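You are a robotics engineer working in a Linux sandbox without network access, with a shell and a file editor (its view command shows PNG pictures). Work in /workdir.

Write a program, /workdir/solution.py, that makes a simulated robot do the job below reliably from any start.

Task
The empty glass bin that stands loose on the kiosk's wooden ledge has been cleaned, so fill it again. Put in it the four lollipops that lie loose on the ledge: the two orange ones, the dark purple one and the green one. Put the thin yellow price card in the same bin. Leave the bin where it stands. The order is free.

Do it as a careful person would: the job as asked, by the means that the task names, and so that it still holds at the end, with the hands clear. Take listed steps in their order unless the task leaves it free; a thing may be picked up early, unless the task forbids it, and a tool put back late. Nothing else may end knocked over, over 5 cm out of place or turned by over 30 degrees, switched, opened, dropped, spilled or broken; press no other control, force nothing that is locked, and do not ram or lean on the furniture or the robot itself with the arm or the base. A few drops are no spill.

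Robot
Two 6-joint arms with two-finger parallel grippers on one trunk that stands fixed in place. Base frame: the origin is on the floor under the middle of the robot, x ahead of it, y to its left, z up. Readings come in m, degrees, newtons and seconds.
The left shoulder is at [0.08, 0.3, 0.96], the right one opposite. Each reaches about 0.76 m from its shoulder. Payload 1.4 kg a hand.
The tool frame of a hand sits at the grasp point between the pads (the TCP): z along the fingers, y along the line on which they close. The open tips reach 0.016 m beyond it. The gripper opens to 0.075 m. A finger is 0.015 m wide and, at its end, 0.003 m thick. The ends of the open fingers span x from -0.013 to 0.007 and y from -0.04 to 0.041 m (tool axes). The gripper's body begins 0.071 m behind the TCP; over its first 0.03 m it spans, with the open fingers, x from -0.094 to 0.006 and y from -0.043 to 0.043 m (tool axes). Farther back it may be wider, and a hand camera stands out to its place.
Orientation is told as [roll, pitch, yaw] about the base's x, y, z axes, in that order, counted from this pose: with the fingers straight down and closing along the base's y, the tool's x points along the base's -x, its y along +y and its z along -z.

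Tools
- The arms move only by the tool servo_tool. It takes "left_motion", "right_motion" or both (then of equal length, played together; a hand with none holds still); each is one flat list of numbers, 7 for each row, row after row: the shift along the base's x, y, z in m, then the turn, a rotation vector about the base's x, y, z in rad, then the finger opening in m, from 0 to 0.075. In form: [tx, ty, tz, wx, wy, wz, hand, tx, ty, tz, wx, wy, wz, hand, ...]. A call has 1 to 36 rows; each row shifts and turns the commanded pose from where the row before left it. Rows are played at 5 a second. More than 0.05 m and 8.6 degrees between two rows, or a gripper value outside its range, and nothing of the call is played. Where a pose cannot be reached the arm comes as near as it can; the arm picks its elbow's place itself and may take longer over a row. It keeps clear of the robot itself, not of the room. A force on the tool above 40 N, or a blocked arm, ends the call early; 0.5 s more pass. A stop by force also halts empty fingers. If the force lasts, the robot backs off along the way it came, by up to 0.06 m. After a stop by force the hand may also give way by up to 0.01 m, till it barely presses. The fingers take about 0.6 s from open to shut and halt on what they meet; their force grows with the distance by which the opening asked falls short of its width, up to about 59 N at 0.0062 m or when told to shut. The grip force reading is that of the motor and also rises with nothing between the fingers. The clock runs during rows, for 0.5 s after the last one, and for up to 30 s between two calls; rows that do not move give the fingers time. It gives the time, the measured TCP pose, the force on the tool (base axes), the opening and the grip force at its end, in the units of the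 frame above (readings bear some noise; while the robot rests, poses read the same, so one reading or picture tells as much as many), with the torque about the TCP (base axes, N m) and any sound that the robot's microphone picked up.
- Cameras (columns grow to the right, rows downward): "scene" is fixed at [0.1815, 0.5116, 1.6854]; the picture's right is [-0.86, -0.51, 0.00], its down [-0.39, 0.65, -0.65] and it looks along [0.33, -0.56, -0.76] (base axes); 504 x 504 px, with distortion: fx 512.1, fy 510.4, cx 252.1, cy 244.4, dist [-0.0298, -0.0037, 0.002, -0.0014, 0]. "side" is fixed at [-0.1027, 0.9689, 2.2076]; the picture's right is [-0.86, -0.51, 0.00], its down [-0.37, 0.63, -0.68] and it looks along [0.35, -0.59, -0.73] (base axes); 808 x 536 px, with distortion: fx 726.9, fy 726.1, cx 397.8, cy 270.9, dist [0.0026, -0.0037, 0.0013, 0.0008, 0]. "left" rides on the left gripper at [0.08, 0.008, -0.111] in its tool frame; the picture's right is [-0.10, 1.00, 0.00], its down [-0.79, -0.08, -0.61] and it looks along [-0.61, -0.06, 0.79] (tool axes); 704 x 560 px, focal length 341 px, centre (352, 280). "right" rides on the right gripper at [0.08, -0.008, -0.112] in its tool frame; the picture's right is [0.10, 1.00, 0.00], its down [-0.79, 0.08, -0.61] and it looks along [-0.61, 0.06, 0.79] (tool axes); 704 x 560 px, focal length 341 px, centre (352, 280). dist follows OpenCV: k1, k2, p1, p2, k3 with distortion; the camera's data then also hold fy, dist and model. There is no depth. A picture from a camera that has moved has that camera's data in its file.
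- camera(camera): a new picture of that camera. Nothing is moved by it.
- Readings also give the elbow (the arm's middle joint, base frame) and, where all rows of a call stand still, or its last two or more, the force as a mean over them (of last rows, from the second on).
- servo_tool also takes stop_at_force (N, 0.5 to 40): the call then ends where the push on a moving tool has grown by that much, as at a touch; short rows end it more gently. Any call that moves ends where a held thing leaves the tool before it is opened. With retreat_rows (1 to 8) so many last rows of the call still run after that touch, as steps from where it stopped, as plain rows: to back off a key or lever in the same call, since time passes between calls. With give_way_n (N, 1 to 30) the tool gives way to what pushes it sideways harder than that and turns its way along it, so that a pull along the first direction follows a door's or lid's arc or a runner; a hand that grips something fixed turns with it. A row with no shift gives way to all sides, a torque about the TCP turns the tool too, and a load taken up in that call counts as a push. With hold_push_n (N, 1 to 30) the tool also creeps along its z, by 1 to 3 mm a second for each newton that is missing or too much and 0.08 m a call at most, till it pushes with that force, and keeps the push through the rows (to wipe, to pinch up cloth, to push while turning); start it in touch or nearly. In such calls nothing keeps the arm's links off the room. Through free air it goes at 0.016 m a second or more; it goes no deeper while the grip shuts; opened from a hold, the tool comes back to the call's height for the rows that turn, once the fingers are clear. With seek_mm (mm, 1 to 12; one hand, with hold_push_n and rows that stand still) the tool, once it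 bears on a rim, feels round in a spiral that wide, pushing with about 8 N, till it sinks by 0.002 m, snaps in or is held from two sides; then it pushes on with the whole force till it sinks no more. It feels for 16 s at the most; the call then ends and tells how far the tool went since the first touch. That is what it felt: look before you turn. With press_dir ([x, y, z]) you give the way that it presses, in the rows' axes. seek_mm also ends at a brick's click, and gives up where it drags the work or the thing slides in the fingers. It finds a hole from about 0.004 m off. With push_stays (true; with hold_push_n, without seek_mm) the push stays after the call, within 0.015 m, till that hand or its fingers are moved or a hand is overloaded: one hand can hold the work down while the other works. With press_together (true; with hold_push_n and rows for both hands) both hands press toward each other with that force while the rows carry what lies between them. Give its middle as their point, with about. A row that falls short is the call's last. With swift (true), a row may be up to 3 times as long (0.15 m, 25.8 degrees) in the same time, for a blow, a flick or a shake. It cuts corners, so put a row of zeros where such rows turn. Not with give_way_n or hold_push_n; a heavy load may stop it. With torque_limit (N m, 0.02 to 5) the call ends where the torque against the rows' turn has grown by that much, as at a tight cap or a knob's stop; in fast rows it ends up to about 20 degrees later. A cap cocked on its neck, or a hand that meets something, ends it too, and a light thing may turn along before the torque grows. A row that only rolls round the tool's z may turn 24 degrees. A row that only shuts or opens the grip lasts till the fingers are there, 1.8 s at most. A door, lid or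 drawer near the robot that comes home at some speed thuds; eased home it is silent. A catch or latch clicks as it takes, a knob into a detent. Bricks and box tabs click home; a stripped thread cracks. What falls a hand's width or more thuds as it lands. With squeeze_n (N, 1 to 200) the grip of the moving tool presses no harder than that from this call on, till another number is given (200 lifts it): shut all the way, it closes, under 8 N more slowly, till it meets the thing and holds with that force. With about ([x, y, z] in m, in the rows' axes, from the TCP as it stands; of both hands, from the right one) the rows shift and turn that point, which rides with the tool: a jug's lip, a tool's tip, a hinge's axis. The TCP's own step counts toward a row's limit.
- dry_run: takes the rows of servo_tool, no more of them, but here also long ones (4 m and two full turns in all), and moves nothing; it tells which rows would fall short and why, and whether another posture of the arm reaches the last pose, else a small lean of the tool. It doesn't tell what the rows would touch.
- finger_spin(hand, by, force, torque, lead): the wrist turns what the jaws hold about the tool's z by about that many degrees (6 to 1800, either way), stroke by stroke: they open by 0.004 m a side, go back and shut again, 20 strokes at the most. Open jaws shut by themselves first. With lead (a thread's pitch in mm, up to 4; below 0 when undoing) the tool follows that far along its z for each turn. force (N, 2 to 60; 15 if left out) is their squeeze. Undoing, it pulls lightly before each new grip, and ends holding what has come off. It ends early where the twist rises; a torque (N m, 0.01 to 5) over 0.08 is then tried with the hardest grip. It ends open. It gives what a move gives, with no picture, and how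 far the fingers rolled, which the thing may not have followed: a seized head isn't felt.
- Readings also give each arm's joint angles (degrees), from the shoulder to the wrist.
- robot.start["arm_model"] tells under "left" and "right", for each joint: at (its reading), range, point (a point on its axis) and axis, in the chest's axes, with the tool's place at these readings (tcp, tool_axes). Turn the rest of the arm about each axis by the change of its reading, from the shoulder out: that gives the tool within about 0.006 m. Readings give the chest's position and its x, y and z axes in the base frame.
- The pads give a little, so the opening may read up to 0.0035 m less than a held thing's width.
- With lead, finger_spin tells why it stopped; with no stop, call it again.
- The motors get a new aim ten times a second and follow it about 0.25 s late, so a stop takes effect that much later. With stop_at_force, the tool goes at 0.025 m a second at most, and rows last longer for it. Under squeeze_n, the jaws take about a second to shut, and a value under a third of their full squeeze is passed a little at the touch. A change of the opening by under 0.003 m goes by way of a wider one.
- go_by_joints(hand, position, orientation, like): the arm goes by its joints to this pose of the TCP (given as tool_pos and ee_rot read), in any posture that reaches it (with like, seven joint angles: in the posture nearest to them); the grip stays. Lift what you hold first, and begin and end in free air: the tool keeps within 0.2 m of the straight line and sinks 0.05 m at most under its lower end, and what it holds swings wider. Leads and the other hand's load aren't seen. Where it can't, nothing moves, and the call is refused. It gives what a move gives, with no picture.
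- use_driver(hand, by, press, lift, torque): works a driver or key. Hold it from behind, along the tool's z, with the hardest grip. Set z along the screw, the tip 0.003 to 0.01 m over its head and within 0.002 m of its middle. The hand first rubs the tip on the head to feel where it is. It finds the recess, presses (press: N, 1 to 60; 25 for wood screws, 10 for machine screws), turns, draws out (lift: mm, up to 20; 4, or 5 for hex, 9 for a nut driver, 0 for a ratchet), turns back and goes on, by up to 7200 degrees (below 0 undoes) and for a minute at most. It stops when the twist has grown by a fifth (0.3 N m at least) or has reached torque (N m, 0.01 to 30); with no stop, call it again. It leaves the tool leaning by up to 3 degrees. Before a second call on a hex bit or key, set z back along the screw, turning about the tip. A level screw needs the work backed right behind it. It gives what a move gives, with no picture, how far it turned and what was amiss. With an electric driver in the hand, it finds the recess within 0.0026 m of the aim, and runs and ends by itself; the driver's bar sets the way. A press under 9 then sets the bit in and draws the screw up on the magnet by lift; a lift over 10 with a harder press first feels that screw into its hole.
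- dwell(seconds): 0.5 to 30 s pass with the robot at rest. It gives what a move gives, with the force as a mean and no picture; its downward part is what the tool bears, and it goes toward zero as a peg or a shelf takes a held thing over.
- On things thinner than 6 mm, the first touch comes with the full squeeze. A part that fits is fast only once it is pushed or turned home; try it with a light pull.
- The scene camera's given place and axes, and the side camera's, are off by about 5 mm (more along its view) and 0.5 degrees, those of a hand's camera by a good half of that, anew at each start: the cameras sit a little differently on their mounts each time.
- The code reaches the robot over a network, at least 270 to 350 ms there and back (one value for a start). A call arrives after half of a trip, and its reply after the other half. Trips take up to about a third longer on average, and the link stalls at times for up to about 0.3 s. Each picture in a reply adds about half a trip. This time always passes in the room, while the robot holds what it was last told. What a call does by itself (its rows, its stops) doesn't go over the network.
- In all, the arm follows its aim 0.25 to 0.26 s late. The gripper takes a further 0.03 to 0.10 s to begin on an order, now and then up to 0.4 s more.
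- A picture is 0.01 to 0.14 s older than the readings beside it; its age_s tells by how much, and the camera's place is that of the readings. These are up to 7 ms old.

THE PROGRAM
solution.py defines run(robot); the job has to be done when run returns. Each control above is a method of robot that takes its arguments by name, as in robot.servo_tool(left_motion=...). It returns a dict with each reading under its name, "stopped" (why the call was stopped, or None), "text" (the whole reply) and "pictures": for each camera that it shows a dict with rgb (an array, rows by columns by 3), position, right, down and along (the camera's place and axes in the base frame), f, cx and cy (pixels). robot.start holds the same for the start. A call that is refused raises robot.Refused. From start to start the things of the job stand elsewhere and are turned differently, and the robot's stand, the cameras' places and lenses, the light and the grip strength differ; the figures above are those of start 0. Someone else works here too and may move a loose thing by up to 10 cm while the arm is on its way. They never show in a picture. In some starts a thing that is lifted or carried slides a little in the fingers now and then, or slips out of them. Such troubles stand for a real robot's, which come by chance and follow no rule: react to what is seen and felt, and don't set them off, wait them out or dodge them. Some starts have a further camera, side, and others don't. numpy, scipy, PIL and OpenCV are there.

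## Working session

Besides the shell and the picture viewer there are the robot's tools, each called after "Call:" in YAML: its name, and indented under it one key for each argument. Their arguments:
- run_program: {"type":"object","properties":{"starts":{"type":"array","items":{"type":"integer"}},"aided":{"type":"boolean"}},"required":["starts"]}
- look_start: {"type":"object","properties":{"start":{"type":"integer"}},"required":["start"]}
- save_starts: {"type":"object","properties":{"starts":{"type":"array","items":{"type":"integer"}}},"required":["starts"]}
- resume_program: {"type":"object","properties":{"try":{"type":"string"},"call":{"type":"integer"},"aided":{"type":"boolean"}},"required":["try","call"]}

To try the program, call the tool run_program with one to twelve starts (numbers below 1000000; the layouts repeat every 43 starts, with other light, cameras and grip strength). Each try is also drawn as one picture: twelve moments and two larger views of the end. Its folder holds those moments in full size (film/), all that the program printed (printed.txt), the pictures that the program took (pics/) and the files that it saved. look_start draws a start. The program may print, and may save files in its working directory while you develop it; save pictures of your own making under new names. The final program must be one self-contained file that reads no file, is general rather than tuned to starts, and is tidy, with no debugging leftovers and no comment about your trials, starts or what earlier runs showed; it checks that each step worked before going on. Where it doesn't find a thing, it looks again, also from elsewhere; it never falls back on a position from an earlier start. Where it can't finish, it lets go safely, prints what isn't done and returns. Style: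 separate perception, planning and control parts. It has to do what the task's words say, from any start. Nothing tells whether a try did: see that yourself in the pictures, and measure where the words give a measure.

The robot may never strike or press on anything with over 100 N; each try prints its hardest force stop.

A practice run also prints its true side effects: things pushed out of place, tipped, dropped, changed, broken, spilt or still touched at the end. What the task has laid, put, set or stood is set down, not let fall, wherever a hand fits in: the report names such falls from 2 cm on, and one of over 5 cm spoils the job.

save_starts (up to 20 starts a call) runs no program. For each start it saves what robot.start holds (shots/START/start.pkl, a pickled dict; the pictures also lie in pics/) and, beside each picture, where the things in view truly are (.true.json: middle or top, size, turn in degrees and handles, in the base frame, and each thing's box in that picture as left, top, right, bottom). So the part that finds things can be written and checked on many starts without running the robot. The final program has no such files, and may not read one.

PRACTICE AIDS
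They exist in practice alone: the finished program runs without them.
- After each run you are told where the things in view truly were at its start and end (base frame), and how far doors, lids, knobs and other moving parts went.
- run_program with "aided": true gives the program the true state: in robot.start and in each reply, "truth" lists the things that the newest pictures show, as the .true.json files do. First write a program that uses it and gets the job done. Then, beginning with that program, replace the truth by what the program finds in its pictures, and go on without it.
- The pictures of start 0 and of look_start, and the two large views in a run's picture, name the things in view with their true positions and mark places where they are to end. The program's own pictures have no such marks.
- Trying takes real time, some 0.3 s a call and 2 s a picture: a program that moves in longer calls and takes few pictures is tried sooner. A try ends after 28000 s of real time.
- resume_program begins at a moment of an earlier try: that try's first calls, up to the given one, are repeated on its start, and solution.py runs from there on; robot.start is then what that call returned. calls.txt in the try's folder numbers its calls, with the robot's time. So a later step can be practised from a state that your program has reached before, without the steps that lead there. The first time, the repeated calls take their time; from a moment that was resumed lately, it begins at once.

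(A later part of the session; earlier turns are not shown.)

```bash
cd /workdir; cat src/d_plan.py
```

```text
# ======================================================================================
# Planning
# ======================================================================================

TRAVEL_HEIGHT = LEDGE_TOP + 0.095
BALL_GRIP = np.array([-0.001, 0.0, 0.007])
BALL_RELEASE = 0.036
CARD_RELEASE = 0.022
CARD_PINCH_OPENING = 0.03
CARD_BALANCE = 0.015
STAGES = np.array([0.0, 0.15, 0.35, 0.65, 1.0])
LINE_OF_SIGHT = unit(np.array([-0.2, 0.0, 1.0]))


def box_points(*ranges):
    return grid(*[np.linspace(low, high, 3) for low, high in ranges])


FINGER_EDGES = np.vstack([np.linspace(FINGER[a], FINGER[b], count)
                          for a, b, count in [(0, 4, 12), (2, 5, 12), (1, 7, 10), (3, 8, 14), (5, 8, 8)]])
BODY_POINTS = np.vstack([box_points((-0.094, 0.008), (-0.052, 0.052), (-0.100, -0.065))] + [
    0.04 * heading(np.arange(6) * np.pi / 3) + [-0.044, 0.0, z] for z in (-0.13, -0.19)])
CAMERA_POINTS = np.vstack([box_points((0.075, 0.101), (-0.013, 0.013), (-0.135, -0.110)),
                           grid(np.linspace(0.01, 0.07, 7), [-0.007, 0.007], [-0.116])])
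LOLLIPOP_POINTS = np.vstack([HEAD_RADIUS * unit(grid(*[[-1.0, 0.0, 1.0]] * 3)),
                             np.outer(np.linspace(0.02, STICK_LENGTH + 0.002, 8), STICK_AXIS)])
CARD_POINTS = grid(*np.outer(CARD_SIZE, np.linspace(-0.5, 0.5, 9)), [0.0])


def both_fingers(opening):
    """Points (..., n, 3) that outline the fingers in the tool frame, for openings (...)."""
    points = FINGER_EDGES + np.multiply.outer(opening, [[0.0, 0.5, 0.0]])
    return np.concatenate([points, points * [1.0, -1.0, 1.0]], -2)


def joined(*point_sets):
    """Several sets of points (..., n, 3) as one."""
    batch = np.broadcast_shapes(*[points.shape[:-2] for points in point_sets])
    return np.concatenate([np.broadcast_to(points, batch + points.shape[-2:]) for points in point_sets], -2)


def in_frame(frame, points):
    return (points - frame[..., None, :3, 3]) @ frame[..., :3, :3]


def corner_distance(first, second):
    """The distance from a corner, given how far a point lies beyond each of its two faces."""
    return np.hypot(np.maximum(first, 0), np.maximum(second, 0)) + np.minimum(np.maximum(first, second), 0)


def stick_distance(points, frame):
    """The least distance of points (..., n, 3) from a lollipop's stick and collar."""
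    local = in_frame(frame, points)
    along = np.clip(local @ STICK_AXIS, 0.016, STICK_LENGTH)
    gaps = np.linalg.norm(local - along[..., None] * STICK_AXIS, axis=-1)
    return (gaps - np.where(along < 0.029, 0.005, 0.002)).min(-1)


def lollipop_distance(points, lollipops):
    """The least distance of points (..., n, 3) from any of the lollipops."""
    least = np.ones(points.shape[:-2])
    for thing in lollipops:
        head = np.linalg.norm(points - thing.position, axis=-1).min(-1) - HEAD_RADIUS
        least = np.minimum(least, np.minimum(head, stick_distance(points, thing.frame)))
    return least


class Space:
    """The kiosk and the bin, as what a hand must keep clear of."""

    FITTINGS = np.array([
        [(0.005, 0.30), (-0.40, 0.004), (-0.02, 0.074)],   # the wafer cartons
        [(0.030, 0.40), (-0.40, -0.075), (0.00, 0.600)],   # the right glass tower
        [(0.020, 0.40), (0.660, 1.100), (0.00, 0.600)],    # the left glass tower
        [(0.030, 0.20), (0.510, 0.700), (-0.02, 0.008)],   # keys and papers
        [(0.212, 0.50), (-0.40, 1.100), (-0.10, 0.022)],   # goods behind the ledge
        [(0.214, 0.50), (-0.40, 1.100), (0.116, 0.134)],   # the glass shelf
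        [(0.240, 0.50), (-0.40, 1.100), (0.116, 0.600)]])  # goods on the shelf

    def __init__(self, ledge, bin_):
        self.ledge, self.bin = ledge, bin_
        self.boxes = np.float32(self.FITTINGS + np.array([ledge.front, ledge.right_end, LEDGE_TOP])[:, None])

    def over_ledge(self, points):
        """The least distance of points (..., n, 3) from the ledge's board."""
        return corner_distance(np.abs(points[..., 0] - self.ledge.front - LEDGE_DEPTH / 2) - LEDGE_DEPTH / 2,
                               np.abs(points[..., 2] - LEDGE_TOP + LEDGE_THICKNESS / 2) - LEDGE_THICKNESS / 2).min(-1)

    def inside_walls(self, points):
        """How far each point lies inside the bin's walls, seen from above."""
        local = np.abs(in_frame(self.bin.frame, points))
        return np.minimum(BIN_OUTER[0] / 2 - local[..., 0], BIN_OUTER[1] / 2 - local[..., 1]) - BIN_WALL

    def room(self, points):
        """The least distance of points (..., n, 3) from the bin's walls and the kiosk's fittings."""
        sideways = np.abs(self.inside_walls(points) + BIN_WALL / 2) - BIN_WALL / 2
        least = corner_distance(sideways, points[..., 2] - LEDGE_TOP - BIN_HEIGHT).min(-1)
        axes = np.moveaxis(points, -1, 0).astype(np.float32, order="C")
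        for box in self.boxes:
            gaps = [np.maximum(low - values, values - high) for values, (low, high) in zip(axes, box)]
            least = np.minimum(least, np.maximum(np.maximum(gaps[0], gaps[1]), gaps[2]).min(-1))
        return least


def margin(values, least, ample):
    """A cost that is 0 from `ample` on, grows to 1 at `least`, and rises steeply below that."""
    short = np.maximum((ample - values) / (ample - least), 0.0)
    return np.where(short > 1, 25 * short - 24, short ** 2)


def shortfall(values, ample):
    """A cost that is 0 from `ample` on and 1 at 0, and goes on growing."""
    return np.maximum(1 - values / ample, 0.0)


def evolve(cost, bounds, rounds=22, brood=300):
    """The values within bounds (n, 2) with the least cost, and that cost."""
    random = np.random.default_rng(0)
    low, high = np.transpose(bounds)
    values = random.uniform(low, high, (6 * brood, len(low)))
    costs = cost(values)
    for spread in np.geomspace(0.22, 0.02, rounds):
        best = np.argsort(costs)[:brood // 6]
        parents = values[random.choice(best, (2, brood))]
        children = np.where(random.random(parents[0].shape) < 0.1, parents[1], parents[0])
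        children += spread * (high - low) * random.normal(size=children.shape) * (random.random(children.shape) < 0.5)
        values = np.vstack([values[best], np.clip(children, low, high)])
        costs = np.concatenate([costs[best], cost(values[len(best):])])
    return values[costs.argmin()], costs.min()


@dataclass
class Approach:
    """A way (steps, ..., 4, 4) between a pose at a thing, which comes first, and one in free air."""
    way: np.ndarray
    opening: np.ndarray
    cost: np.ndarray = 0.0

    @property
    def pose(self):
        return self.way[0]

    @property
    def clear(self):
        return self.way[-1]


def leaning_up(pose, lean, rise):
    """Shifts (steps, ..., 3) up from a pose, that lean by so much toward the hand's back."""
    back = -unit(pose[..., :3, 2] * [1.0, 1.0, 0.0])
    return np.multiply.outer(STAGES, np.asarray(rise)[..., None] * (UP + np.asarray(lean)[..., None] * back))


def approach_from_above(pose, lean, opening):
    return Approach(shifted(pose, leaning_up(pose, lean, TRAVEL_HEIGHT - pose[..., 2, 3])), opening, 0.3 * lean)


def lowest(pose, points):
    return place_points(pose, points)[..., 2].min(-1)


class Planner:
    """Chooses poses and ways for one arm."""

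    def __init__(self, arm, space):
        self.arm, self.space = arm, space
        self.camera = CAMERA_POINTS + [0.0, 0.009 * SIDE[arm.hand], 0.0]

    def bearing(self, point):
        """The azimuth of a point from the arm's base, in degrees."""
        return np.degrees(np.arctan2(*(point - self.arm.base)[1::-1]))

    def attitudes(self, point):
        """Bounds for azimuth, tilt, roll and lean at a point."""
        return [self.bearing(point) + np.array([-75.0, 75.0]), (10.0, 70.0), (-40.0, 40.0), (0.0, 1.3)]

    def hand(self, opening, load=np.zeros((0, 3))):
        return joined(both_fingers(opening), BODY_POINTS, self.camera, load)

    def tightness(self, way, points):
        """The cost for the joints, the camera and the points, of poses (steps, ..., 4, 4)."""
        return (2 * margin(self.arm.slack(way).min(0), np.radians(3), np.radians(15))
                + 4 * margin(self.space.room(place_points(way, points)).min(0), 0.004, 0.016)
                + 2 * margin(self.space.over_ledge(place_points(way, self.camera)).min(0), 0.003, 0.015))

    def route(self, start, goal, points):
        """Poses through which the hand gets from one pose in free air to another, or None."""
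        def room(poses):
            placed = place_points(poses, points)
            return min(self.space.room(placed).min(), self.space.over_ledge(placed).min())

        wanted = min(0.015, room(np.array([start, goal])) - 0.002)
        for back, up in [(0.0, 0.0), (0.0, 0.02), (0.02, 0.02), (0.04, 0.04), (0.08, 0.04), (0.13, 0.05), (0.2, 0.05)]:
            first, second = (shifted(pose, up * UP - back * heading(np.radians(self.bearing(pose[:3, 3]))))
                             for pose in (start, goal))
            for poses in ([first, goal], [second, goal], [first, second, goal]):
                path = joint_path(self.arm, self.arm.joints_for(np.array([start] + poses)), 0.012)
                if self.arm.slack(np.array(poses[:-1])).min() > -0.03 and room(self.arm.true_pose(path)) > wanted:
                    return poses
        return None

    def viewpoint(self, target, rolls):
        """A pose in free air from which the hand's camera looks down on a point, as steeply as it can."""
        def looking(values):
            azimuth, tilt, roll, distance = values.T
            axes = attitude(azimuth, tilt, roll)
            sight = axes @ LINE_OF_SIGHT
            pose = make_pose(axes, target - distance[..., None] * sight - axes @ self.arm.mount[:3, 3])
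            height = place_points(pose, self.hand(WIDE_OPEN))[..., 2].min(-1) - LEDGE_TOP - BIN_HEIGHT
            return pose, (0.2 * self.tightness(pose[None], self.hand(WIDE_OPEN)) + margin(height, 0.01, 0.025)
                          + 3 * sight[..., 2] + 8 * distance)

        bounds = [self.bearing(target) + np.array([-40.0, 40.0]), (5.0, 70.0), rolls, (0.19, 0.32)]
        return looking(evolve(lambda values: looking(values)[1], bounds, rounds=10, brood=100)[0])[0]

    def take_ball(self, values, lollipop, others):
        """Taking a lollipop by its head, for rows of (azimuth, tilt, roll, lean, opening)."""
        azimuth, tilt, roll, lean, opening = values.T
        axes = attitude(azimuth, tilt, roll)
        pose = make_pose(axes, lollipop.position - axes @ BALL_GRIP)
        lift = np.maximum(LEDGE_TOP + 0.0025 - lowest(pose, both_fingers(opening)), 0.0)
        take = approach_from_above(shifted(pose, lift[..., None] * UP), lean, opening)
        fingers = place_points(take.way[:2], both_fingers(opening))
        shut = place_points(take.pose, both_fingers(2 * HEAD_RADIUS))
        stick = np.minimum(stick_distance(fingers, lollipop.frame).min(0), stick_distance(shut, lollipop.frame))
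        take.cost = (take.cost + self.tightness(take.way, self.hand(opening)) + tilt / 60
                     + 3 * margin(-lift, -0.004, 0.0) + 3 * margin(stick, 0.002, 0.008)
                     + 1.5 * margin(opening, 0.037, 0.052) + shortfall(lollipop_distance(fingers, others).min(0), 0.004))
        return take

    def put_ball(self, values, held, filled):
        """Laying a held lollipop in the bin, for rows of (azimuth, tilt, roll, lean, x, y, gap below it)."""
        azimuth, tilt, roll, lean, x, y, gap = values.T
        head = place_points(self.space.bin.frame, np.stack([x, y, BIN_FLOOR + HEAD_RADIUS + gap], -1)[..., None, :])
        axes = attitude(azimuth, tilt, roll)
        put = approach_from_above(make_pose(axes, (head - held[..., None, :3, 3] @ np.swapaxes(axes, -1, -2))[..., 0, :]),
                          lean, BALL_RELEASE)
        load = place_points(held, LOLLIPOP_POINTS)
        laid = place_points(put.pose, load)
        low = joined(laid, place_points(put.pose, both_fingers(BALL_RELEASE)))
        fall = np.maximum(gap, gap + 0.4 * (laid[..., -1, 2] - head[..., 0, 2]) + 0.005)
        crowding = shortfall(lollipop_distance(low, filled), 0.005)
        put.cost = (put.cost + self.tightness(put.way, self.hand(BALL_RELEASE, load))
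                    + margin(self.space.inside_walls(laid).min(-1), 0.002, 0.010)
                    + margin(low[..., 2].min(-1) - LEDGE_TOP - BIN_FLOOR, 0.001, 0.005)
                    + 4 * margin(-fall, -0.042, 0.0) + 250 * fall + 2 * crowding)
        return put

    def bin_bounds(self):
        free = BIN_OUTER / 2 - BIN_WALL - HEAD_RADIUS
        return self.attitudes(self.space.bin.position) + [(-free[0], free[0]), (-free[1], free[1]), (0.0, 0.04)]

    def lollipop_to_bin(self, lollipop, others, filled):
        """The best approaches for taking a lollipop and for laying it in the bin."""
        def both(values):
            take = self.take_ball(values[..., :5], lollipop, others)
            return take, self.put_ball(values[..., 5:], np.linalg.inv(take.pose) @ lollipop.frame, filled)

        bounds = self.attitudes(lollipop.position) + [(0.038, 0.052)] + self.bin_bounds()
        return both(evolve(lambda values: sum(step.cost for step in both(values)), bounds)[0])

    def press_on_card(self, values, card):
        """Sliding the card to the ledge's edge, for rows of (azimuth, tilt, roll, y at the edge)."""
        azimuth, tilt, roll, y = values.T
        axes, tips = attitude(azimuth, tilt, roll), both_fingers(0.0)
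        pose = make_pose(axes, card.position + [0.006, 0.0, 0.0] - axes @ [0.002, 0.0, FINGERTIP[2]])
        pose = shifted(pose, (card.position[2] - lowest(pose, tips))[..., None] * UP)
        goal = np.stack(np.broadcast_arrays(self.space.ledge.front + CARD_BALANCE, y, card.position[2]), -1)
        slide = np.multiply.outer(STAGES, goal - card.position)
        down, up = (approach_from_above(at, np.zeros_like(y), 0.0) for at in (pose, shifted(pose, slide[-1])))
        swept = place_points(shifted(card.frame, slide[1:]), CARD_POINTS)
        down.cost = (self.tightness(np.concatenate([down.way, shifted(pose, slide), up.way]), self.hand(0.0))
                     + 3 * margin(self.space.room(swept).min(0), -0.002, 0.025) + tilt / 60 + np.abs(roll) / 60
                     + 15 * np.abs(y - card.position[1]))
        return down, up

    def card_to_edge(self, card):
        """The best approaches for the start and the end of the card's slide."""
        bounds = self.attitudes(card.position)[:3] + [card.position[1] + np.array([-0.12, 0.12])]
        return self.press_on_card(evolve(lambda values: self.press_on_card(values, card)[0].cost, bounds, 12, 150)[0], card)

    def take_card(self, values, card, roll):
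        """Pinching the card where it juts out, for rows of (azimuth, x and y of the fingertips)."""
        azimuth, x, y = values.T
        axes = attitude(azimuth, 90.0, roll)
        tips = np.stack([x, y, np.full_like(x, card.position[2] + 0.002)], -1)
        pose = make_pose(axes, tips - FINGERTIP[2] * axes[..., 2])
        take = Approach(shifted(pose, np.multiply.outer(STAGES, -0.055 * axes[..., 2])), CARD_PINCH_OPENING)
        pad = np.abs(in_frame(card.frame, place_points(pose, grid([-0.005, 0.006], [0.0], [0.014, 0.004]))))
        inset = (CARD_SIZE / 2 - pad[..., :2]).min(-1).mean(-1)
        raised = shifted(take.way[::4], (TRAVEL_HEIGHT - LEDGE_TOP) * UP)
        take.cost = (self.tightness(np.concatenate([take.way[::2], raised]), self.hand(take.opening))
                     + 3 * margin(self.space.over_ledge(place_points(pose, self.hand(take.opening))), 0.002, 0.006)
                     + 6 * margin(inset, 0.002, 0.016))
        return take

    def put_card(self, values, held, filled, roll):
        """Laying the held card in the bin, for rows of (azimuth, tilt, lean, x, y, z, extra roll, tilt above)."""
        azimuth, tilt, lean, x, y, z, extra_roll, extra_tilt = values.T
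        middle = place_points(self.space.bin.frame, np.stack([x, y, z], -1)[..., None, :])
        axes = attitude(azimuth, tilt + np.multiply.outer(STAGES, extra_tilt), roll + extra_roll)
        poses = make_pose(axes, (middle - held[..., None, :3, 3] @ np.swapaxes(axes[0], -1, -2))[..., 0, :])
        load = place_points(held, CARD_POINTS)
        rise = LEDGE_TOP + BIN_HEIGHT + 0.015 - lowest(poses[-1], self.hand(0.0, load))
        put = Approach(shifted(poses, leaning_up(poses[0], lean, rise)), CARD_RELEASE)
        laid = place_points(put.pose, load)
        low = joined(laid, place_points(put.pose, both_fingers(CARD_RELEASE)))
        put.cost = (self.tightness(put.way, self.hand(CARD_RELEASE, load)) + 0.3 * lean
                    + 3 * margin(self.space.inside_walls(laid).min(-1), 0.002, 0.018)
                    + margin(laid[..., 2].min(-1) - LEDGE_TOP - BIN_FLOOR, 0.0, 0.004)
                    + shortfall(lollipop_distance(low, filled), 0.003) + 6 * margin(-z, -0.062, -0.025))
        return put

    def card_put_bounds(self):
        return [self.attitudes(self.space.bin.position)[0], (20.0, 80.0), (0.0, 1.3),
                (-0.04, 0.04), (-0.03, 0.03), (0.02, 0.065), (-30.0, 30.0), (0.0, 40.0)]

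    def card_to_bin(self, card, filled):
        """The best approaches for pinching the card and for laying it in the bin."""
        def both(values, roll):
            take = self.take_card(values[..., :3], card, roll)
            return take, self.put_card(values[..., 3:], np.linalg.inv(take.pose) @ card.frame, filled, roll)

        bounds = [(-50.0, 50.0), self.space.ledge.front + np.array([-0.02, 0.0]),
                  card.position[1] + np.array([-0.05, 0.05])] + self.card_put_bounds()
        plans = [both(evolve(lambda values: sum(step.cost for step in both(values, roll)), bounds)[0], roll)
                 for roll in (-90.0, 90.0)]
        return min(plans, key=lambda plan: sum(step.cost for step in plan))
```

```bash
cd /workdir; cat src/e_control.py src/f_job.py; cat dev/rec.py
```

```text
# ======================================================================================
# Control
# ======================================================================================

class Interrupted(Exception):
    """A move ended before its time: the hand met something, or what it held got away."""


class Rig:
    """Moves the hands to true poses and takes pictures."""

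    def __init__(self, robot):
        self.robot, self.reply = robot, robot.start
        self.arms = {hand: Arm(robot.start, hand) for hand in HANDS}
        self.asked_opening = {hand: WIDE_OPEN for hand in HANDS}

    def joints(self, hand):
        return self.arms[hand].joints(tool_reading(self.reply, hand))

    def pose(self, hand):
        return self.arms[hand].true_pose(self.joints(hand))

    def opening(self, hand):
        return self.reply[f"{hand}_opening"]

    def look(self, hand):
        return View(self.robot.camera(camera=hand)["pictures"][hand], self.arms[hand], self.opening(hand))

    def play(self, hand, steps, **options):
        """Sends steps (n, 6) of the commanded pose to the arm."""
        rows = np.column_stack([steps, np.full(len(steps), self.asked_opening[hand])])
        for first in range(0, len(rows), 36):
            motion = {f"{hand}_motion": rows[first:first + 36].ravel().tolist()}
            self.reply = self.robot.servo_tool(**motion, **options)
            if self.reply["stopped"]:
                raise Interrupted(self.reply["stopped"])

    def move(self, hand, poses, stride=0.025, opening=None, **options):
        """Goes through true poses, straight in the joints from each to the next."""
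        arm = self.arms[hand]
        if opening is not None:
            self.asked_opening[hand] = float(opening)
        corners = np.vstack([self.joints(hand), arm.joints_for(np.reshape(poses, (-1, 4, 4)))])
        readings = arm.pose(joint_path(arm, corners, stride))
        self.play(hand, [step_between(a, b) for a, b in zip(readings, readings[1:])], **options)

    def settle(self, hand, pose, within=0.0015, tries=3):
        """Takes out what the joints' friction left of the way to a pose; gives what remains."""
        for _ in range(tries):
            left = step_between(self.pose(hand), pose)
            if np.linalg.norm(left[:3]) < within and np.linalg.norm(left[3:]) < 12 * within:
                break
            self.move(hand, pose, stride=0.006)
        return np.linalg.norm(pose[:3, 3] - self.pose(hand)[:3, 3])

    def grip(self, hand, opening, rows=3, **options):
        self.asked_opening[hand] = float(opening)
        self.play(hand, np.zeros((rows, 6)), **options)
        return self.opening(hand)


def joint_path(arm, corners, stride):
    """Joint angles along straight pieces between the corners, at most `stride` of tool travel apart."""
    fine = np.vstack([corners[:1]] + [np.linspace(a, b, 21)[1:] for a, b in zip(corners, corners[1:])])
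    poses = arm.pose(fine)
    shift = np.linalg.norm(np.diff(poses[:, :3, 3], axis=0), axis=1)
    spin = Rotation.from_matrix(poses[1:, :3, :3] @ np.swapaxes(poses[:-1, :3, :3], 1, 2)).magnitude()
    progress = np.concatenate([[0.0], np.cumsum(np.maximum(shift / stride, spin / min(0.12, 6 * stride)) + 1e-9)])
    marks = np.linspace(0.0, progress[-1], int(np.ceil(progress[-1])) + 1)
    return np.stack([np.interp(marks, progress, column) for column in fine.T], 1)


# ======================================================================================
# The job
# ======================================================================================

# Poses as (x, y, z, azimuth, tilt, roll) for the left hand; the right one mirrors them.
PARKED = (0.32, 0.30, 1.03, 0, 8, 0)
SURVEY = [(0.41, 0.22, 1.085, -10, 20, 0), (0.48, 0.17, 1.10, 0, 33, 0), (0.50, 0.13, 1.09, -10, 33, 65),
          (0.44, 0.04, 1.09, -30, 33, 0), (0.52, 0.07, 1.10, -25, 38, -70), (0.52, 0.12, 1.09, -35, 52, 10),
          (0.38, 0.15, 1.07, 5, 60, 0), (0.35, 0.19, 1.05, -5, 85, -85)]
SCAN = {"left": (0.50, 0.41, 0.32), "right": (0.05, 0.14, 0.23)}
ROLLED = ((50.0, 90.0), (-90.0, -50.0))
BALL_SQUEEZE = 30.0


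class Setback(Exception):
    """A step didn't work out; the hand is free again and the ledge has to be looked at anew."""


def mirrored(hand, x, y, z, azimuth, tilt, roll):
    side = SIDE[hand]
    return make_pose(attitude(side * azimuth, tilt, side * roll), [x, side * y, z])


class Job:
    def __init__(self, robot):
        self.rig = Rig(robot)
        self.loose, self.filled, self.card = [], [], None

    def planner(self, hand):
        return Planner(self.rig.arms[hand], self.space)

    def travel(self, hand, goal, load=np.zeros((0, 3)), opening=None):
        planner = self.planner(hand)
        poses = planner.route(self.rig.pose(hand), goal, planner.hand(self.rig.opening(hand), load))
        if poses is None:
            raise Setback("there is no free way")
        self.rig.move(hand, poses, opening=opening)

    def park(self, hand):
        self.travel(hand, mirrored(hand, *PARKED), opening=WIDE_OPEN)

    def survey(self):
        views = []
        for hand in HANDS:
            self.rig.move(hand, mirrored(hand, *PARKED))
        for hand in HANDS:
            for pose in SURVEY:
                self.rig.move(hand, mirrored(hand, *pose))
                views.append(self.rig.look(hand))
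            self.rig.move(hand, mirrored(hand, *PARKED))
        Calibration(self.rig.arms, views).solve()
        bin_ = find(BIN, views, BIN_AREA, free_height=True)[0]
        ledge = measure_ledge(self.rig.arms, views, bin_)
        self.space = Space(ledge, refine(BIN, views, np.array([*bin_.place[:2], LEDGE_TOP, bin_.place[3]])))

    def scan(self):
        ledge, views = self.space.ledge, []
        for hand in HANDS:
            for rolls, order in zip(ROLLED, (1, -1)):
                for along in SCAN[hand][::order]:
                    target = np.array([ledge.front + LEDGE_DEPTH / 2, ledge.right_end + along, LEDGE_TOP])
                    self.travel(hand, self.planner(hand).viewpoint(target, rolls))
                    views.append(self.rig.look(hand))
            self.park(hand)
        self.space.bin = find(BIN, views, ledge.area)[0]
        found = find(LOLLIPOP, views, ledge.area, tries=14)
        self.loose = [thing for thing in found if self.space.inside_walls(thing.position[None])[0] < 0]
        self.card = find(CARD, views, ledge.area)[0]

    def fetch_lollipop(self, thing):
        rig = self.rig
        others = [other for other in self.loose if other is not thing]
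        hand = "left" if thing.position[1] > self.space.bin.position[1] else "right"
        take, put = self.planner(hand).lollipop_to_bin(thing, others, self.filled)
        self.travel(hand, take.clear, opening=take.opening)
        rig.settle(hand, take.clear, within=0.003, tries=1)
        seen = refine(LOLLIPOP, [rig.look(hand)], thing.place)
        if seen.certainty < 0.3 or np.linalg.norm(seen.position - thing.position) > 0.012:
            raise Setback("the lollipop isn't where it was")
        rig.move(hand, take.way[-2::-1], stride=0.012)
        rig.settle(hand, take.pose)
        seen = refine(LOLLIPOP, [rig.look(hand)], thing.place)
        width = rig.grip(hand, 0.0, rows=6, squeeze_n=BALL_SQUEEZE)
        held = np.linalg.inv(rig.pose(hand)) @ thing.frame
        rig.move(hand, take.way[1:], stride=0.012)
        self.travel(hand, put.clear, place_points(held, LOLLIPOP_POINTS))
        rig.settle(hand, put.clear, within=0.003, tries=1)
        refine(BIN, [rig.look(hand)], self.space.bin.place)
        rig.move(hand, put.way[-2::-1], stride=0.012)
        rig.settle(hand, put.pose)
        rig.grip(hand, BALL_RELEASE, rows=4)
        rig.move(hand, put.way[1:], stride=0.012)
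        self.loose = others
        self.look_in_bin(hand)
        self.park(hand)

    def look_in_bin(self, hand):
        bin_, views = self.space.bin, []
        for rolls in ROLLED:
            self.travel(hand, self.planner(hand).viewpoint(bin_.position, rolls), opening=WIDE_OPEN)
            views.append(self.rig.look(hand))
        self.space.bin = refine(BIN, views, bin_.place)
        found = find(LOLLIPOP, views, bin_.position[:2] + [[-0.08], [0.08]], LEDGE_TOP + BIN_FLOOR, tries=10)
        self.filled = [thing for thing in found if self.space.inside_walls(thing.position[None])[0] > 0]
        return views

    def look_at_card(self, hand, place):
        self.travel(hand, self.planner(hand).viewpoint(place[:3], ROLLED[1]), opening=WIDE_OPEN)
        self.card = refine(CARD, [self.rig.look(hand)], place)

    def fetch_card(self):
        rig, hand = self.rig, "right"
        planner = self.planner(hand)
        self.look_at_card(hand, self.card.place)
        down, up = planner.card_to_edge(self.card)
        self.travel(hand, down.clear, opening=0.0)
        rig.look(hand)
        rig.move(hand, down.way[-2:0:-1], stride=0.012)
        rig.settle(hand, down.way[1], within=0.002)
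        rig.move(hand, shifted(down.pose, -0.014 * UP), stride=0.006)
        rig.look(hand)
        slide = (up.pose - down.pose)[:3, 3]
        rig.move(hand, shifted(rig.pose(hand), slide), stride=0.006)
        rig.look(hand)
        rig.move(hand, shifted(rig.pose(hand), 0.035 * UP), stride=0.006)
        rig.move(hand, up.clear)
        self.look_at_card(hand, self.card.place + [*slide, 0])
        take, put = planner.card_to_bin(self.card, self.filled)
        self.travel(hand, shifted(take.clear, (TRAVEL_HEIGHT - LEDGE_TOP) * UP), opening=take.opening)
        rig.move(hand, take.clear)
        rig.settle(hand, take.clear, within=0.003)
        rig.look(hand)
        rig.move(hand, take.way[-2::-1], stride=0.008)
        rig.settle(hand, take.pose)
        rig.look(hand)
        rig.grip(hand, 0.0, rows=6, squeeze_n=200)
        held = np.linalg.inv(take.pose) @ self.card.frame
        rig.look(hand)
        rig.move(hand, [shifted(take.pose, shift) for shift in ([0, 0, 0.02], [0.03, 0, 0.06], [0.05, 0, 0.11])], stride=0.012)
        rig.look(hand)
        rig.robot.camera(camera="scene")
        self.travel("left", mirrored("left", *SURVEY[2]))
        rig.look("left")
        self.park("left")
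        self.travel(hand, put.clear, place_points(held, CARD_POINTS))
        rig.settle(hand, put.clear, within=0.003, tries=1)
        rig.look(hand)
        rig.move(hand, put.way[-2::-1], stride=0.012)
        rig.settle(hand, put.pose)
        rig.look(hand)
        rig.robot.camera(camera="scene")
        rig.grip(hand, CARD_RELEASE, rows=4)
        rig.look(hand)
        rig.move(hand, put.way[1:], stride=0.012)
        rig.look(hand)
        self.look_in_bin(hand)
        self.park(hand)


def main(robot):
    job = Job(robot)
    job.survey()
    job.scan()
    try:
        for thing in sorted(job.loose, key=lambda thing: thing.position[0]):
            if thing.certainty > 0.5:
                try:
                    job.fetch_lollipop(thing)
                except (Setback, Interrupted) as trouble:
                    print(trouble)
                    for hand in HANDS:
                        job.rig.move(hand, shifted(job.rig.pose(hand), [-0.02, 0, 0.03]))
                        job.park(hand)
        job.fetch_card()
    except (Setback, Interrupted) as trouble:
        print(trouble)


import pickle, time, traceback
np.set_printoptions(linewidth=200, suppress=True, precision=3)
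LOGF=open('dbg.txt','w')
def dbg(*a): print(*a,file=LOGF,flush=True)
def att(p):
    z=p[:3,2]; az=np.degrees(np.arctan2(z[1],z[0])); t=np.degrees(np.arccos(-z[2])); R=attitude(az,t).T@p[:3,:3]
    return '%d/%d/%d'%(round(az),round(t),round(np.degrees(np.arctan2(R[1,0],R[0,0]))))
class Rec:
    """development recorder"""
    def __init__(s,robot): s.r=robot; s.start=robot.start; s.Refused=robot.Refused; s.log=[]; s.notes=[]; s.pics=0
    def __getattr__(s,name):
        def call(**kw):
            r=getattr(s.r,name)(**kw)
            c=dict(r); c['pictures']={k:{a:b for a,b in p.items() if a!='rgb'} for k,p in r.get('pictures',{}).items()}
            s.pics+=len(c['pictures'])
            if r.get('stopped'): dbg('  STOPPED',len(s.log)+1,r['stopped'])
            s.log.append((name,kw,c)); return r
        return call
    def save(s):
        st=dict(s.start); st['pictures']={k:{a:b for a,b in p.items() if a!='rgb'} for k,p in st['pictures'].items()}
        pickle.dump((st,s.log,s.notes),open('rec.pkl','wb'))
def spy(owner,name,tell,before=None):
    f=owner[name] if isinstance(owner,dict) else getattr(owner,name)
    def g(*a,**k):
        if before: before(*a,**k)
        r=f(*a,**k); tell(r,*a,**k); return r
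    if isinstance(owner,dict): owner[name]=g
    else: setattr(owner,name,g)
def run(robot):
    r=Rec(robot); G=globals(); depth=[0]
    at=lambda: '[c%d p%d]'%(len(r.log),r.pics)
    def f0(*a,**k): depth[0]+=1
    def f1(res,shape,*a,**k):
        depth[0]-=1; dbg(at(),'find',shape.name,*['%s %.2f;'%(t.place,t.certainty) for t in res])
    spy(G,'find',f1,f0)
    spy(G,'refine',lambda t,shape,views,place,*a,**k: depth[0] or dbg(at(),'refine',shape.name,len(views),'d',((t.place-place)*[1e3,1e3,1e3,57.3]).round(1),'%.2f'%t.certainty))
    spy(Calibration,'solve',lambda s,*a: dbg(at(),'calib %.2f'%s))
    def lev(l,arms,views,b):
        dbg(at(),l); r.notes.append(('cal',{h:(a.errors,a.levelling) for h,a in arms.items()},(l.front,l.right_end),[v.wobble for v in views]))
    spy(G,'measure_ledge',lev)
    def st(res,rig,hand,pose,*a,**k):
        e=step_between(pose,rig.pose(hand)); dbg(at(),'settle',(e[:3]*1e3).round(1),np.degrees(e[3:]).round(1),'F',rig.reply[hand+'_contact_force'])
    spy(Rig,'settle',st)
    spy(Rig,'grip',lambda w,rig,hand,o,*a,**k: dbg(at(),'grip',hand,o,'->',w,rig.reply[hand+'_grip_force']))
    spy(Planner,'lollipop_to_bin',lambda p,P,t,*a: dbg(at(),'PLAN',P.arm.hand,t.place,att(p[0].pose),'%.1f'%p[0].cost,att(p[1].pose),'%.1f'%p[1].cost,p[1].pose[:3,3]))
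    spy(Planner,'card_to_edge',lambda p,P,t,*a: dbg(at(),'DRAG',P.arm.hand,t.place,att(p[0].pose),'%.1f'%p[0].cost,(p[1].pose-p[0].pose)[:3,3]))
    spy(Planner,'card_to_bin',lambda p,P,t,*a: dbg(at(),'CARD',P.arm.hand,t.place,att(p[0].pose),'%.1f'%p[0].cost,att(p[1].pose),'%.1f'%p[1].cost,p[1].pose[:3,3]))
    spy(Rig,'move',lambda res,rig,hand,poses,*a,**k: r.notes.append(('move',len(r.log),hand,np.reshape(poses,(-1,4,4))[-1],rig.pose(hand))))
    if 'more_spies' in G: more_spies(r,at)
    try: main(r)
    finally:
        r.save(); dbg('cpu %.0f'%time.process_time())
```

View /workdir/start0/pics/000_scene.png

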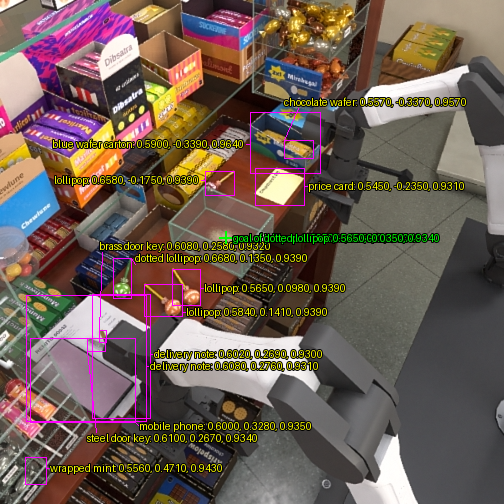

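```bash
cd /workdir; cat dev/st8.py dev/k2.py dev/p1.py dev/r1.py dev/m.py dev/mkres.py; cat runs/008_start28/dbg.txt
```

```text
from u import *
import time,re
src()
np.set_printoptions(linewidth=200,suppress=True,precision=3)
exec(open('p1.py').read().split('def att')[1].split("if __name__")[0].join(['def att','']))
def things(T):
    out={'lol':[]}
    for t in T:
        n=t['name']
        if n=='price card': out['card']=t
        elif 'glass bin' in n and 'top' in t and abs(t['top'][1])<0.25 and t['top'][2]<0.95: out['bin']=t
        elif 'lollipop' in n and abs(t['centre'][1])<0.33 and t['centre'][2]<1.0: out['lol'].append(t)
    return out
def head(t): return np.array([*(np.array(t['centre'])-0.0352*heading(np.radians(t['yaw'])))[:2],t['centre'][2]+0.0055,np.radians(t['yaw'])])
def state(d,pics=True):
    st,log,notes=rec(d) if pics else pickle.load(open(f'/workdir/runs/{d}/rec.pkl','rb'))
    cal=[n for n in notes if n[0]=='cal'][-1]; arms={h:Arm(st,h) for h in HANDS}
    for h,a in arms.items(): a.errors,a.levelling=cal[1][h]
    b=[l for l in open(f'/workdir/runs/{d}/dbg.txt') if 'find bin' in l][-1]
    b=np.array([float(x) for x in re.search(r'find bin \[(.*?)\]',b).group(1).split()]); b[2]=0.93
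    V=[]; last=st
    if pics:
      for i,(n,kw,r) in enumerate(log):
        for c,p in r['pictures'].items():
            if c in HANDS:
                v=View(p,arms[c],last[c+'_opening']); v.call=i+1; v.truth=things(r.get('truth',[])); V.append(v)
                if len(V)<=len(cal[3]): v.wobble=cal[3][len(V)-1]; v.locate()
        if n!='camera': last=r
    return st,log,notes,arms,Space(Ledge(*cal[2]),Thing(BIN,b,1)),V
exec(open('k1.py').read().split("if __name__")[0])
U=[0,1,3,4,5,6]
def data(d,h):
    st,log,notes=pickle.load(open(f'/workdir/runs/{d}/rec.pkl','rb')); arm=Arm(st,h); C=tool_reading(st,h); C0=C.copy(); P=[C]; ends=[]; J=[]; M=[]
    for i,(n,kw,r) in enumerate(log):
        if n=='servo_tool' and f'{h}_motion' in kw:
            for row in np.reshape(kw[f'{h}_motion'],(-1,7)): C=nudged(C,row[:6]); P.append(C)
            ends.append(len(P)-1); J.append(np.radians(r[h+'_joint angles'])[U]); M.append(tool_reading(r,h))
    J=np.array(J); M=np.array(M); q=arm.joints(M); sg=np.sign([np.corrcoef(J[:,k],q[:,k])[0,1] for k in range(6)]); off=np.median(q-sg*J,0)
    return arm,np.array(P),np.array(ends),sg*J+off,M,C0,sg,off
def sim(arm,P,x):
    Q=arm.joints(make_pose(P[:,:3,:3]@Rotation.from_rotvec(x[3:6]).as_matrix(),P[:,:3,3]+x[:3])); b=np.abs(x[6:12]); q=Q[0].copy(); out=[]
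    for c in Q: q=np.clip(q,c-b,c+b); out.append(q)
    return Q,np.array(out)
if __name__=='__main__':
 for d in ['008_start%d'%s for s in (1,5,8,28)]:
  for h in HANDS:
    arm,P,ends,q,M,C0,sg,off=data(d,h)
    r=least_squares(lambda x:np.degrees(sim(arm,P,x)[1][ends]-q).ravel(),np.r_[np.zeros(6),np.radians([.2,.6,.5,.3,.3,.3])],loss='soft_l1',f_scale=0.2,x_scale=0.003)
    Q,qs=sim(arm,P,r.x); e=(arm.pose(qs[ends])-M)[:,:3,3]*1e3; e0=(arm.pose(Q[ends])-M)[:,:3,3]*1e3
    print(d[4:],h[0],'C0',(C0[:3,3]+r.x[:3])*1e3,'b',np.degrees(r.x[6:]),'res',1.48*np.median(np.abs(r.fun.reshape(-1,6)),0),'cart',e.std(0),'raw',e0.std(0),'read',((arm.pose(q)-M)[:,:3,3]*1e3).std(0))
 print(sg,np.degrees(off))
from u import *
import time
src()
np.set_printoptions(linewidth=200,suppress=True,precision=3)
def layout(s):
    d=load(s); T=truth(s); arms={h:Arm(d,h) for h in HANDS}
    lol=sorted([t for t in T if 'lollipop' in t['name'] and t['centre'][2]<0.95 and abs(t['centre'][1])<0.33],key=lambda t:t['centre'][1])
    o=[t for t in lol if abs(t['yaw']+30)<0.5 and 'dotted' not in t['name']][-1]; o=np.array(o['centre'][:2])-[0.565,0.148]
    L=[Thing(LOLLIPOP,np.r_[(np.array(t['centre'])-0.0352*heading(np.radians(t['yaw'])))[:2],0.9445,np.radians(t['yaw'])],1) for t in lol]
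    b=[t for t in T if 'glass bin' in t['name'] and 'top' in t]; b=b[0] if b else dict(top=[0.565+o[0],0.015+o[1]],yaw=-90)
    c=[t for t in T if t['name']=='price card'][0]
    return arms,Ledge(0.5+o[0],-0.255+o[1]),Thing(BIN,np.r_[b['top'][:2],0.93,np.radians(b['yaw']+90)],1),L,Thing(CARD,np.r_[c['centre'],np.radians(c['yaw'])],1)
def att(p):
    z=p[:3,2]; az=np.degrees(np.arctan2(z[1],z[0])); t=np.degrees(np.arccos(-z[2])); R=attitude(az,t).T@p[:3,:3]
    return '%d/%d/%d'%(round(az),round(t),round(np.degrees(np.arctan2(R[1,0],R[0,0]))))
if __name__=='__main__':
  for s in map(int,sys.argv[1:]):
    arms,ledge,b,L,card=layout(s); sp=Space(ledge,b); filled=[]; out=''; t0=time.time()
    while L:
        l=min(L,key=lambda l:l.position[0]); L.remove(l); h='left' if l.position[1]>b.position[1] else 'right'
        P=Planner(arms[h],sp); r=P.lollipop_to_bin(l,L,filled)
        
        f=r[1].pose@np.linalg.inv(r[0].pose)@l.frame; filled.append(Thing(LOLLIPOP,np.r_[f[:2,3],0.9485,np.arctan2(f[1,0],f[0,0])],1))
        out+=f' | {h[0]} {att(r[0].pose)} {r[0].cost:.1f}>{att(r[1].pose)} {r[1].cost:.1f} d{(f[2,3]-0.9485)*1e3:.0f}'
    print(s,out,'%.0fs'%(time.time()-t0),flush=True)
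exec(open('st8.py').read())
for s in (2,12,22,10,4):
    st,log,notes,arms,sp,V=state(f'008_start{s}',False); last=[r for n,kw,r in log if n=='servo_tool'][-1]
    print(s,sp.ledge,[ (h,att(a.true_pose(a.read(last))),a.true_pose(a.read(last))[:3,3],np.degrees(a.read(last)).round(0)) for h,a in arms.items()][:1])
    h='left'; P=Planner(arms[h],sp); a=arms[h]; cur=a.true_pose(a.read(last))
    for h in HANDS:
      P=Planner(arms[h],sp); a=arms[h]; cur=mirrored(h,*PARKED); G=[]
      for rolls, order in zip(ROLLED, (1, -1)):
        for along in SCAN[h][::order]: G.append(P.viewpoint(np.array([sp.ledge.front + LEDGE_DEPTH / 2, sp.ledge.right_end + along, LEDGE_TOP]), rolls))
      for g in G+[cur]:
        r=P.route(cur,g,P.hand(0.075))
        if r is None:
            path=a.true_pose(joint_path(a,a.joints_for(np.array([cur,g])),0.012)); pl=place_points(path,P.hand(0.075))
            print('  ',h,att(cur),cur[:3,3],'->',att(g),g[:3,3],(sp.room(pl)*1e3).round(0)[::3],np.degrees(a.slack(path)).round(0)[::6])
        cur=g
print(np.degrees(arms['left'].limits))
from u import *
d=sys.argv[1]; cols=int(sys.argv[2]); sc=float(sys.argv[3])
files=sorted([f for f in glob.glob(f'/workdir/runs/{d}/pics/*.png') if not os.path.basename(f).startswith('000')],key=lambda f:int(os.path.basename(f).split('_')[0]))
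ims=[]
for a in sys.argv[4:]:
    r=a.split('-')
    for k in range(int(r[0]),int(r[-1])+1):
        im=cv2.imread(files[k-1])[...,::-1].copy()
        if im.shape[0]==560: im=im[:400,82:622].copy()
        cv2.putText(im,str(k),(5,25),0,0.9,(255,255,0),2); ims.append(im)
save('m.png',montage(ims,cols,sc))
"""usage: mkres.py run experiment.py : solution.py that restores the calibration of that run"""
import pickle,sys,base64,subprocess,re
st,log,notes=pickle.load(open(f'/workdir/runs/{sys.argv[1]}/rec.pkl','rb'))
cal=[n for n in notes if n[0]=='cal'][-1]
b=[l for l in open(f'/workdir/runs/{sys.argv[1]}/dbg.txt') if 'find bin' in l][-1]
b=[float(x) for x in re.search(r'find bin \[(.*?)\]',b).group(1).split()]
st={k:v for k,v in st.items() if k not in('truth','text')}
blob=base64.b64encode(pickle.dumps((st,cal[1],cal[2],b))).decode()
open('/tmp/res.py','w').write(f'''
import base64
def restored(robot):
    st,cal,ledge,b=pickle.loads(base64.b64decode("{blob}"))
    now=robot.start; robot.start=st; job=Job(robot); job.rig.reply=now
    for h,a in job.rig.arms.items():
        a.errors,a.levelling=cal[h]; job.rig.asked_opening[h]=float(np.clip(now[h+"_opening"],0,0.075))
    job.space=Space(Ledge(*ledge),Thing(BIN,np.array(b),1))
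    return job
def true_card(r):
    t=[t for t in r['truth'] if t['name']=='price card'][0]; return np.r_[t['centre'],np.radians(t['yaw'])]
''')
subprocess.run(['/workdir/build.sh','/tmp/res.py',sys.argv[2]])
[c36 p16] calib 0.71
[c36 p16] find bin [ 0.652 -0.058  0.927 -0.031] 0.58;
[c36 p16] Ledge(front=np.float64(0.5471250000000002), right_end=np.float64(-0.29200000000000015))
[c36 p16] refine bin 16 d [-0.4  0.8  0.   0.4] 0.60
[c62 p28] find bin [ 0.652 -0.056  0.93  -0.025] 0.64;
[c62 p28] find lollipop [0.584 0.112 0.945 5.76 ] 0.84; [0.599 0.147 0.945 6.022] 0.82; [0.673 0.148 0.945 6.14 ] 0.75; [ 0.671 -0.152  0.945  4.8  ] 0.66;
[c62 p28] find card [ 0.585 -0.218  0.931  1.446] 0.69;
[c62 p28] PLAN left [0.584 0.112 0.945 5.76 ] -23/63/-5 3.1 -16/61/-7 13.4 [ 0.624 -0.062  0.983]
[c64 p28] settle [-1.2 -1.7  1.4] [ 0.2 -0.3 -0.5] F [0.5, 0.3, 1.9]
[c65 p29] refine lollipop 1 d [ 7.5 -5.3  0.  -3.2] 0.36
[c67 p29] settle [ 0.6 -0.7 -0.2] [-0.2  0.1 -0.3] F [-4.4, 2.7, 0.1]
[c68 p30] refine lollipop 1 d [ 5.2 -6.8  0.  -1.1] 0.54
[c69 p30] grip left 0.0 -> 0.0278 26.6
[c72 p30] settle [0.4 0.8 0.4] [ 0.2 -0.2  0.2] F [-6.1, 5.1, -2.5]
[c73 p31] refine bin 1 d [-1.1 -2.3  0.   0.7] 0.27
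[c77 p31] settle [ 0.7 -0.3 -0.5] [ 0. -0.  0.] F [8.4, -6.2, 1.1]
[c78 p31] grip left 0.036 -> 0.0359 0.1
[c83 p33] refine bin 2 d [1.9 1.1 0.  0.4] 0.71
[c83 p33] find lollipop [ 0.63  -0.096  0.949 -0.031] 0.76;
[c84 p33] PLAN left [0.599 0.147 0.945 6.022] -14/65/-3 1.4 -18/62/-7 13.7 [ 0.625 -0.063  0.985]
[c86 p33] settle [ 0.   0.4 -0.1] [-0.2 -0.1 -0.4] F [3.2, -0.2, 2.7]
[c87 p34] refine lollipop 1 d [7.1 0.  0.  3.2] 0.57
[c89 p34] settle [ 0.9 -0.6 -0.4] [ 0.1 -0.   0.2] F [-4.2, 1.9, -0.4]
[c90 p35] refine lollipop 1 d [10.1  0.8  0.   1.1] 0.00
[c91 p35] grip left 0.0 -> 0.0273 26.3
[c94 p35] settle [-0.2 -0.6  3.5] [-0.1 -0.4 -0.1] F [-7.1, 5.7, -3.5]
[c95 p36] refine bin 1 d [-2.6 -3.8  0.   0.4] 0.28
[c99 p36] settle [-0.1 -0.7 -0.3] [-0.   0.3 -0.1] F [-6.7, 4.3, -3.5]
[c100 p36] grip left 0.036 -> 0.0364 0.0
[c105 p38] refine bin 2 d [ 0.4 -0.4  0.   0.4] 0.70
[c105 p38] find lollipop [ 0.628 -0.096  0.949 -0.044] 0.82; [ 0.647 -0.063  0.949  5.922] 0.80;
[c106 p38] PLAN right [ 0.671 -0.152  0.945  4.8  ] 18/70/16 20.1 57/61/4 13.9 [ 0.647 -0.033  0.981]
[c108 p38] settle [0.5 0.1 0.4] [ 0.3 -0.2 -0. ] F [4.0, 0.8, 2.4]
[c109 p39] refine lollipop 1 d [-1.5  0.   0.  -4.7] 0.66
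[c113 p39] settle [1.6 0.9 1.4] [-0.  -0.4 -0.1] F [-1.4, -0.6, 0.5]
[c114 p40] refine lollipop 1 d [ 15.   13.5   0.  -38. ] 0.24
[c115 p40] grip right 0.0 -> 0.0357 26.2
[c118 p40] settle [-0.1 -0.4 -0.7] [-0.2  0.2  0.1] F [-7.6, -1.6, -2.7]
[c119 p41] refine bin 1 d [-1.9  7.9  0.  -0.7] 0.22
[c123 p41] settle [-0.2  0.3 -5.2] [-0.1  0.8 -0.1] F [10.3, 2.9, 1.8]
[c124 p41] grip right 0.036 -> 0.0358 0.1
[c129 p43] refine bin 2 d [-3.   0.4  0.  -0.4] 0.71
[c129 p43] find lollipop [ 0.652 -0.036  0.949  5.803] 0.80; [ 0.645 -0.065  0.949  5.916] 0.80; [ 0.626 -0.095  0.949  6.221] 0.73;
[c130 p43] PLAN left [0.673 0.148 0.945 6.14 ] -3/62/0 1.3 -20/61/-9 13.6 [ 0.623 -0.066  0.985]
[c132 p43] settle [0.8 0.7 2.3] [-0.1 -0.2 -0.2] F [0.9, 0.7, 0.8]
[c133 p44] refine lollipop 1 d [ 1.9 -0.8  0.   0.7] 0.55
[c137 p44] settle [-1.4  0.  -3.4] [0.1 0.5 0.1] F [-6.1, 2.2, -0.4]
[c138 p45] refine lollipop 1 d [ 7.5 10.5  0.  -9. ] 0.00
[c139 p45] grip left 0.0 -> 0.0272 26.3
[c142 p45] settle [ 0.  -1.   6.2] [-0.4 -0.9 -0.1] F [0.4, -0.2, 1.4]
[c143 p46] refine bin 1 d [-0.4 -3.8  0.   0. ] 0.33
[c147 p46] settle [ 0.5  0.  -3.1] [ 0.5  0.4 -0.2] F [4.8, -2.6, 0.3]
[c148 p46] grip left 0.036 -> 0.0368 0.1
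[c153 p48] refine bin 2 d [2.6 0.4 0.  0. ] 0.69
[c153 p48] find lollipop [ 0.646 -0.065  0.949  5.94 ] 0.77; [ 0.628 -0.096  0.949 -0.031] 0.74; [ 0.654 -0.036  0.949  5.834] 0.71; [ 0.614 -0.056  0.949  5.641] 0.42;
[c156 p49] refine card 1 d [-0.7  1.5  0.   0. ] 0.92
[c156 p49] DRAG right [ 0.584 -0.217  0.931  1.446] 4/34/0 0.8 [-0.022  0.001  0.   ]
[c161 p50] settle [ 0.4 -0.9  0.5] [ 0.  -0.1 -0.3] F [-6.1, -0.4, -3.5]
[c169 p53] refine card 1 d [16.9 -1.5  0.   0. ] 0.91
[c169 p53] CARD right [ 0.579 -0.217  0.931  1.446] -47/90/90 58.0 40/65/60 5.9 [ 0.688 -0.084  1.018]
[c171 p53] settle [-0.3  0.1 -0.9] [ 0.1  0.  -0.2] F [0.1, 1.5, 3.4]
[c176 p54] settle [ 0.6  0.3 -0.7] [-0.1  0.2  0. ] F [-1.2, -0.2, -1.4]
[c178 p55] grip right 0.0 -> 0.0 52.7
[c187 p59] settle [1.  0.1 3. ] [ 0.1 -0.   0.1] F [3.6, 1.8, 1.6]
[c192 p60] settle [ 0.4  0.3 -5.6] [-0.3  0.6 -0. ] F [-3.6, -0.5, -0.7]
[c195 p62] grip right 0.022 -> 0.0221 0.1
[c202 p66] refine bin 2 d [-2.6 -1.1  0.   0. ] 0.65
[c202 p66] find lollipop [ 0.627 -0.096  0.949 -0.044] 0.70; [ 0.609 -0.055  0.949  5.616] 0.52;
cpu 87
```

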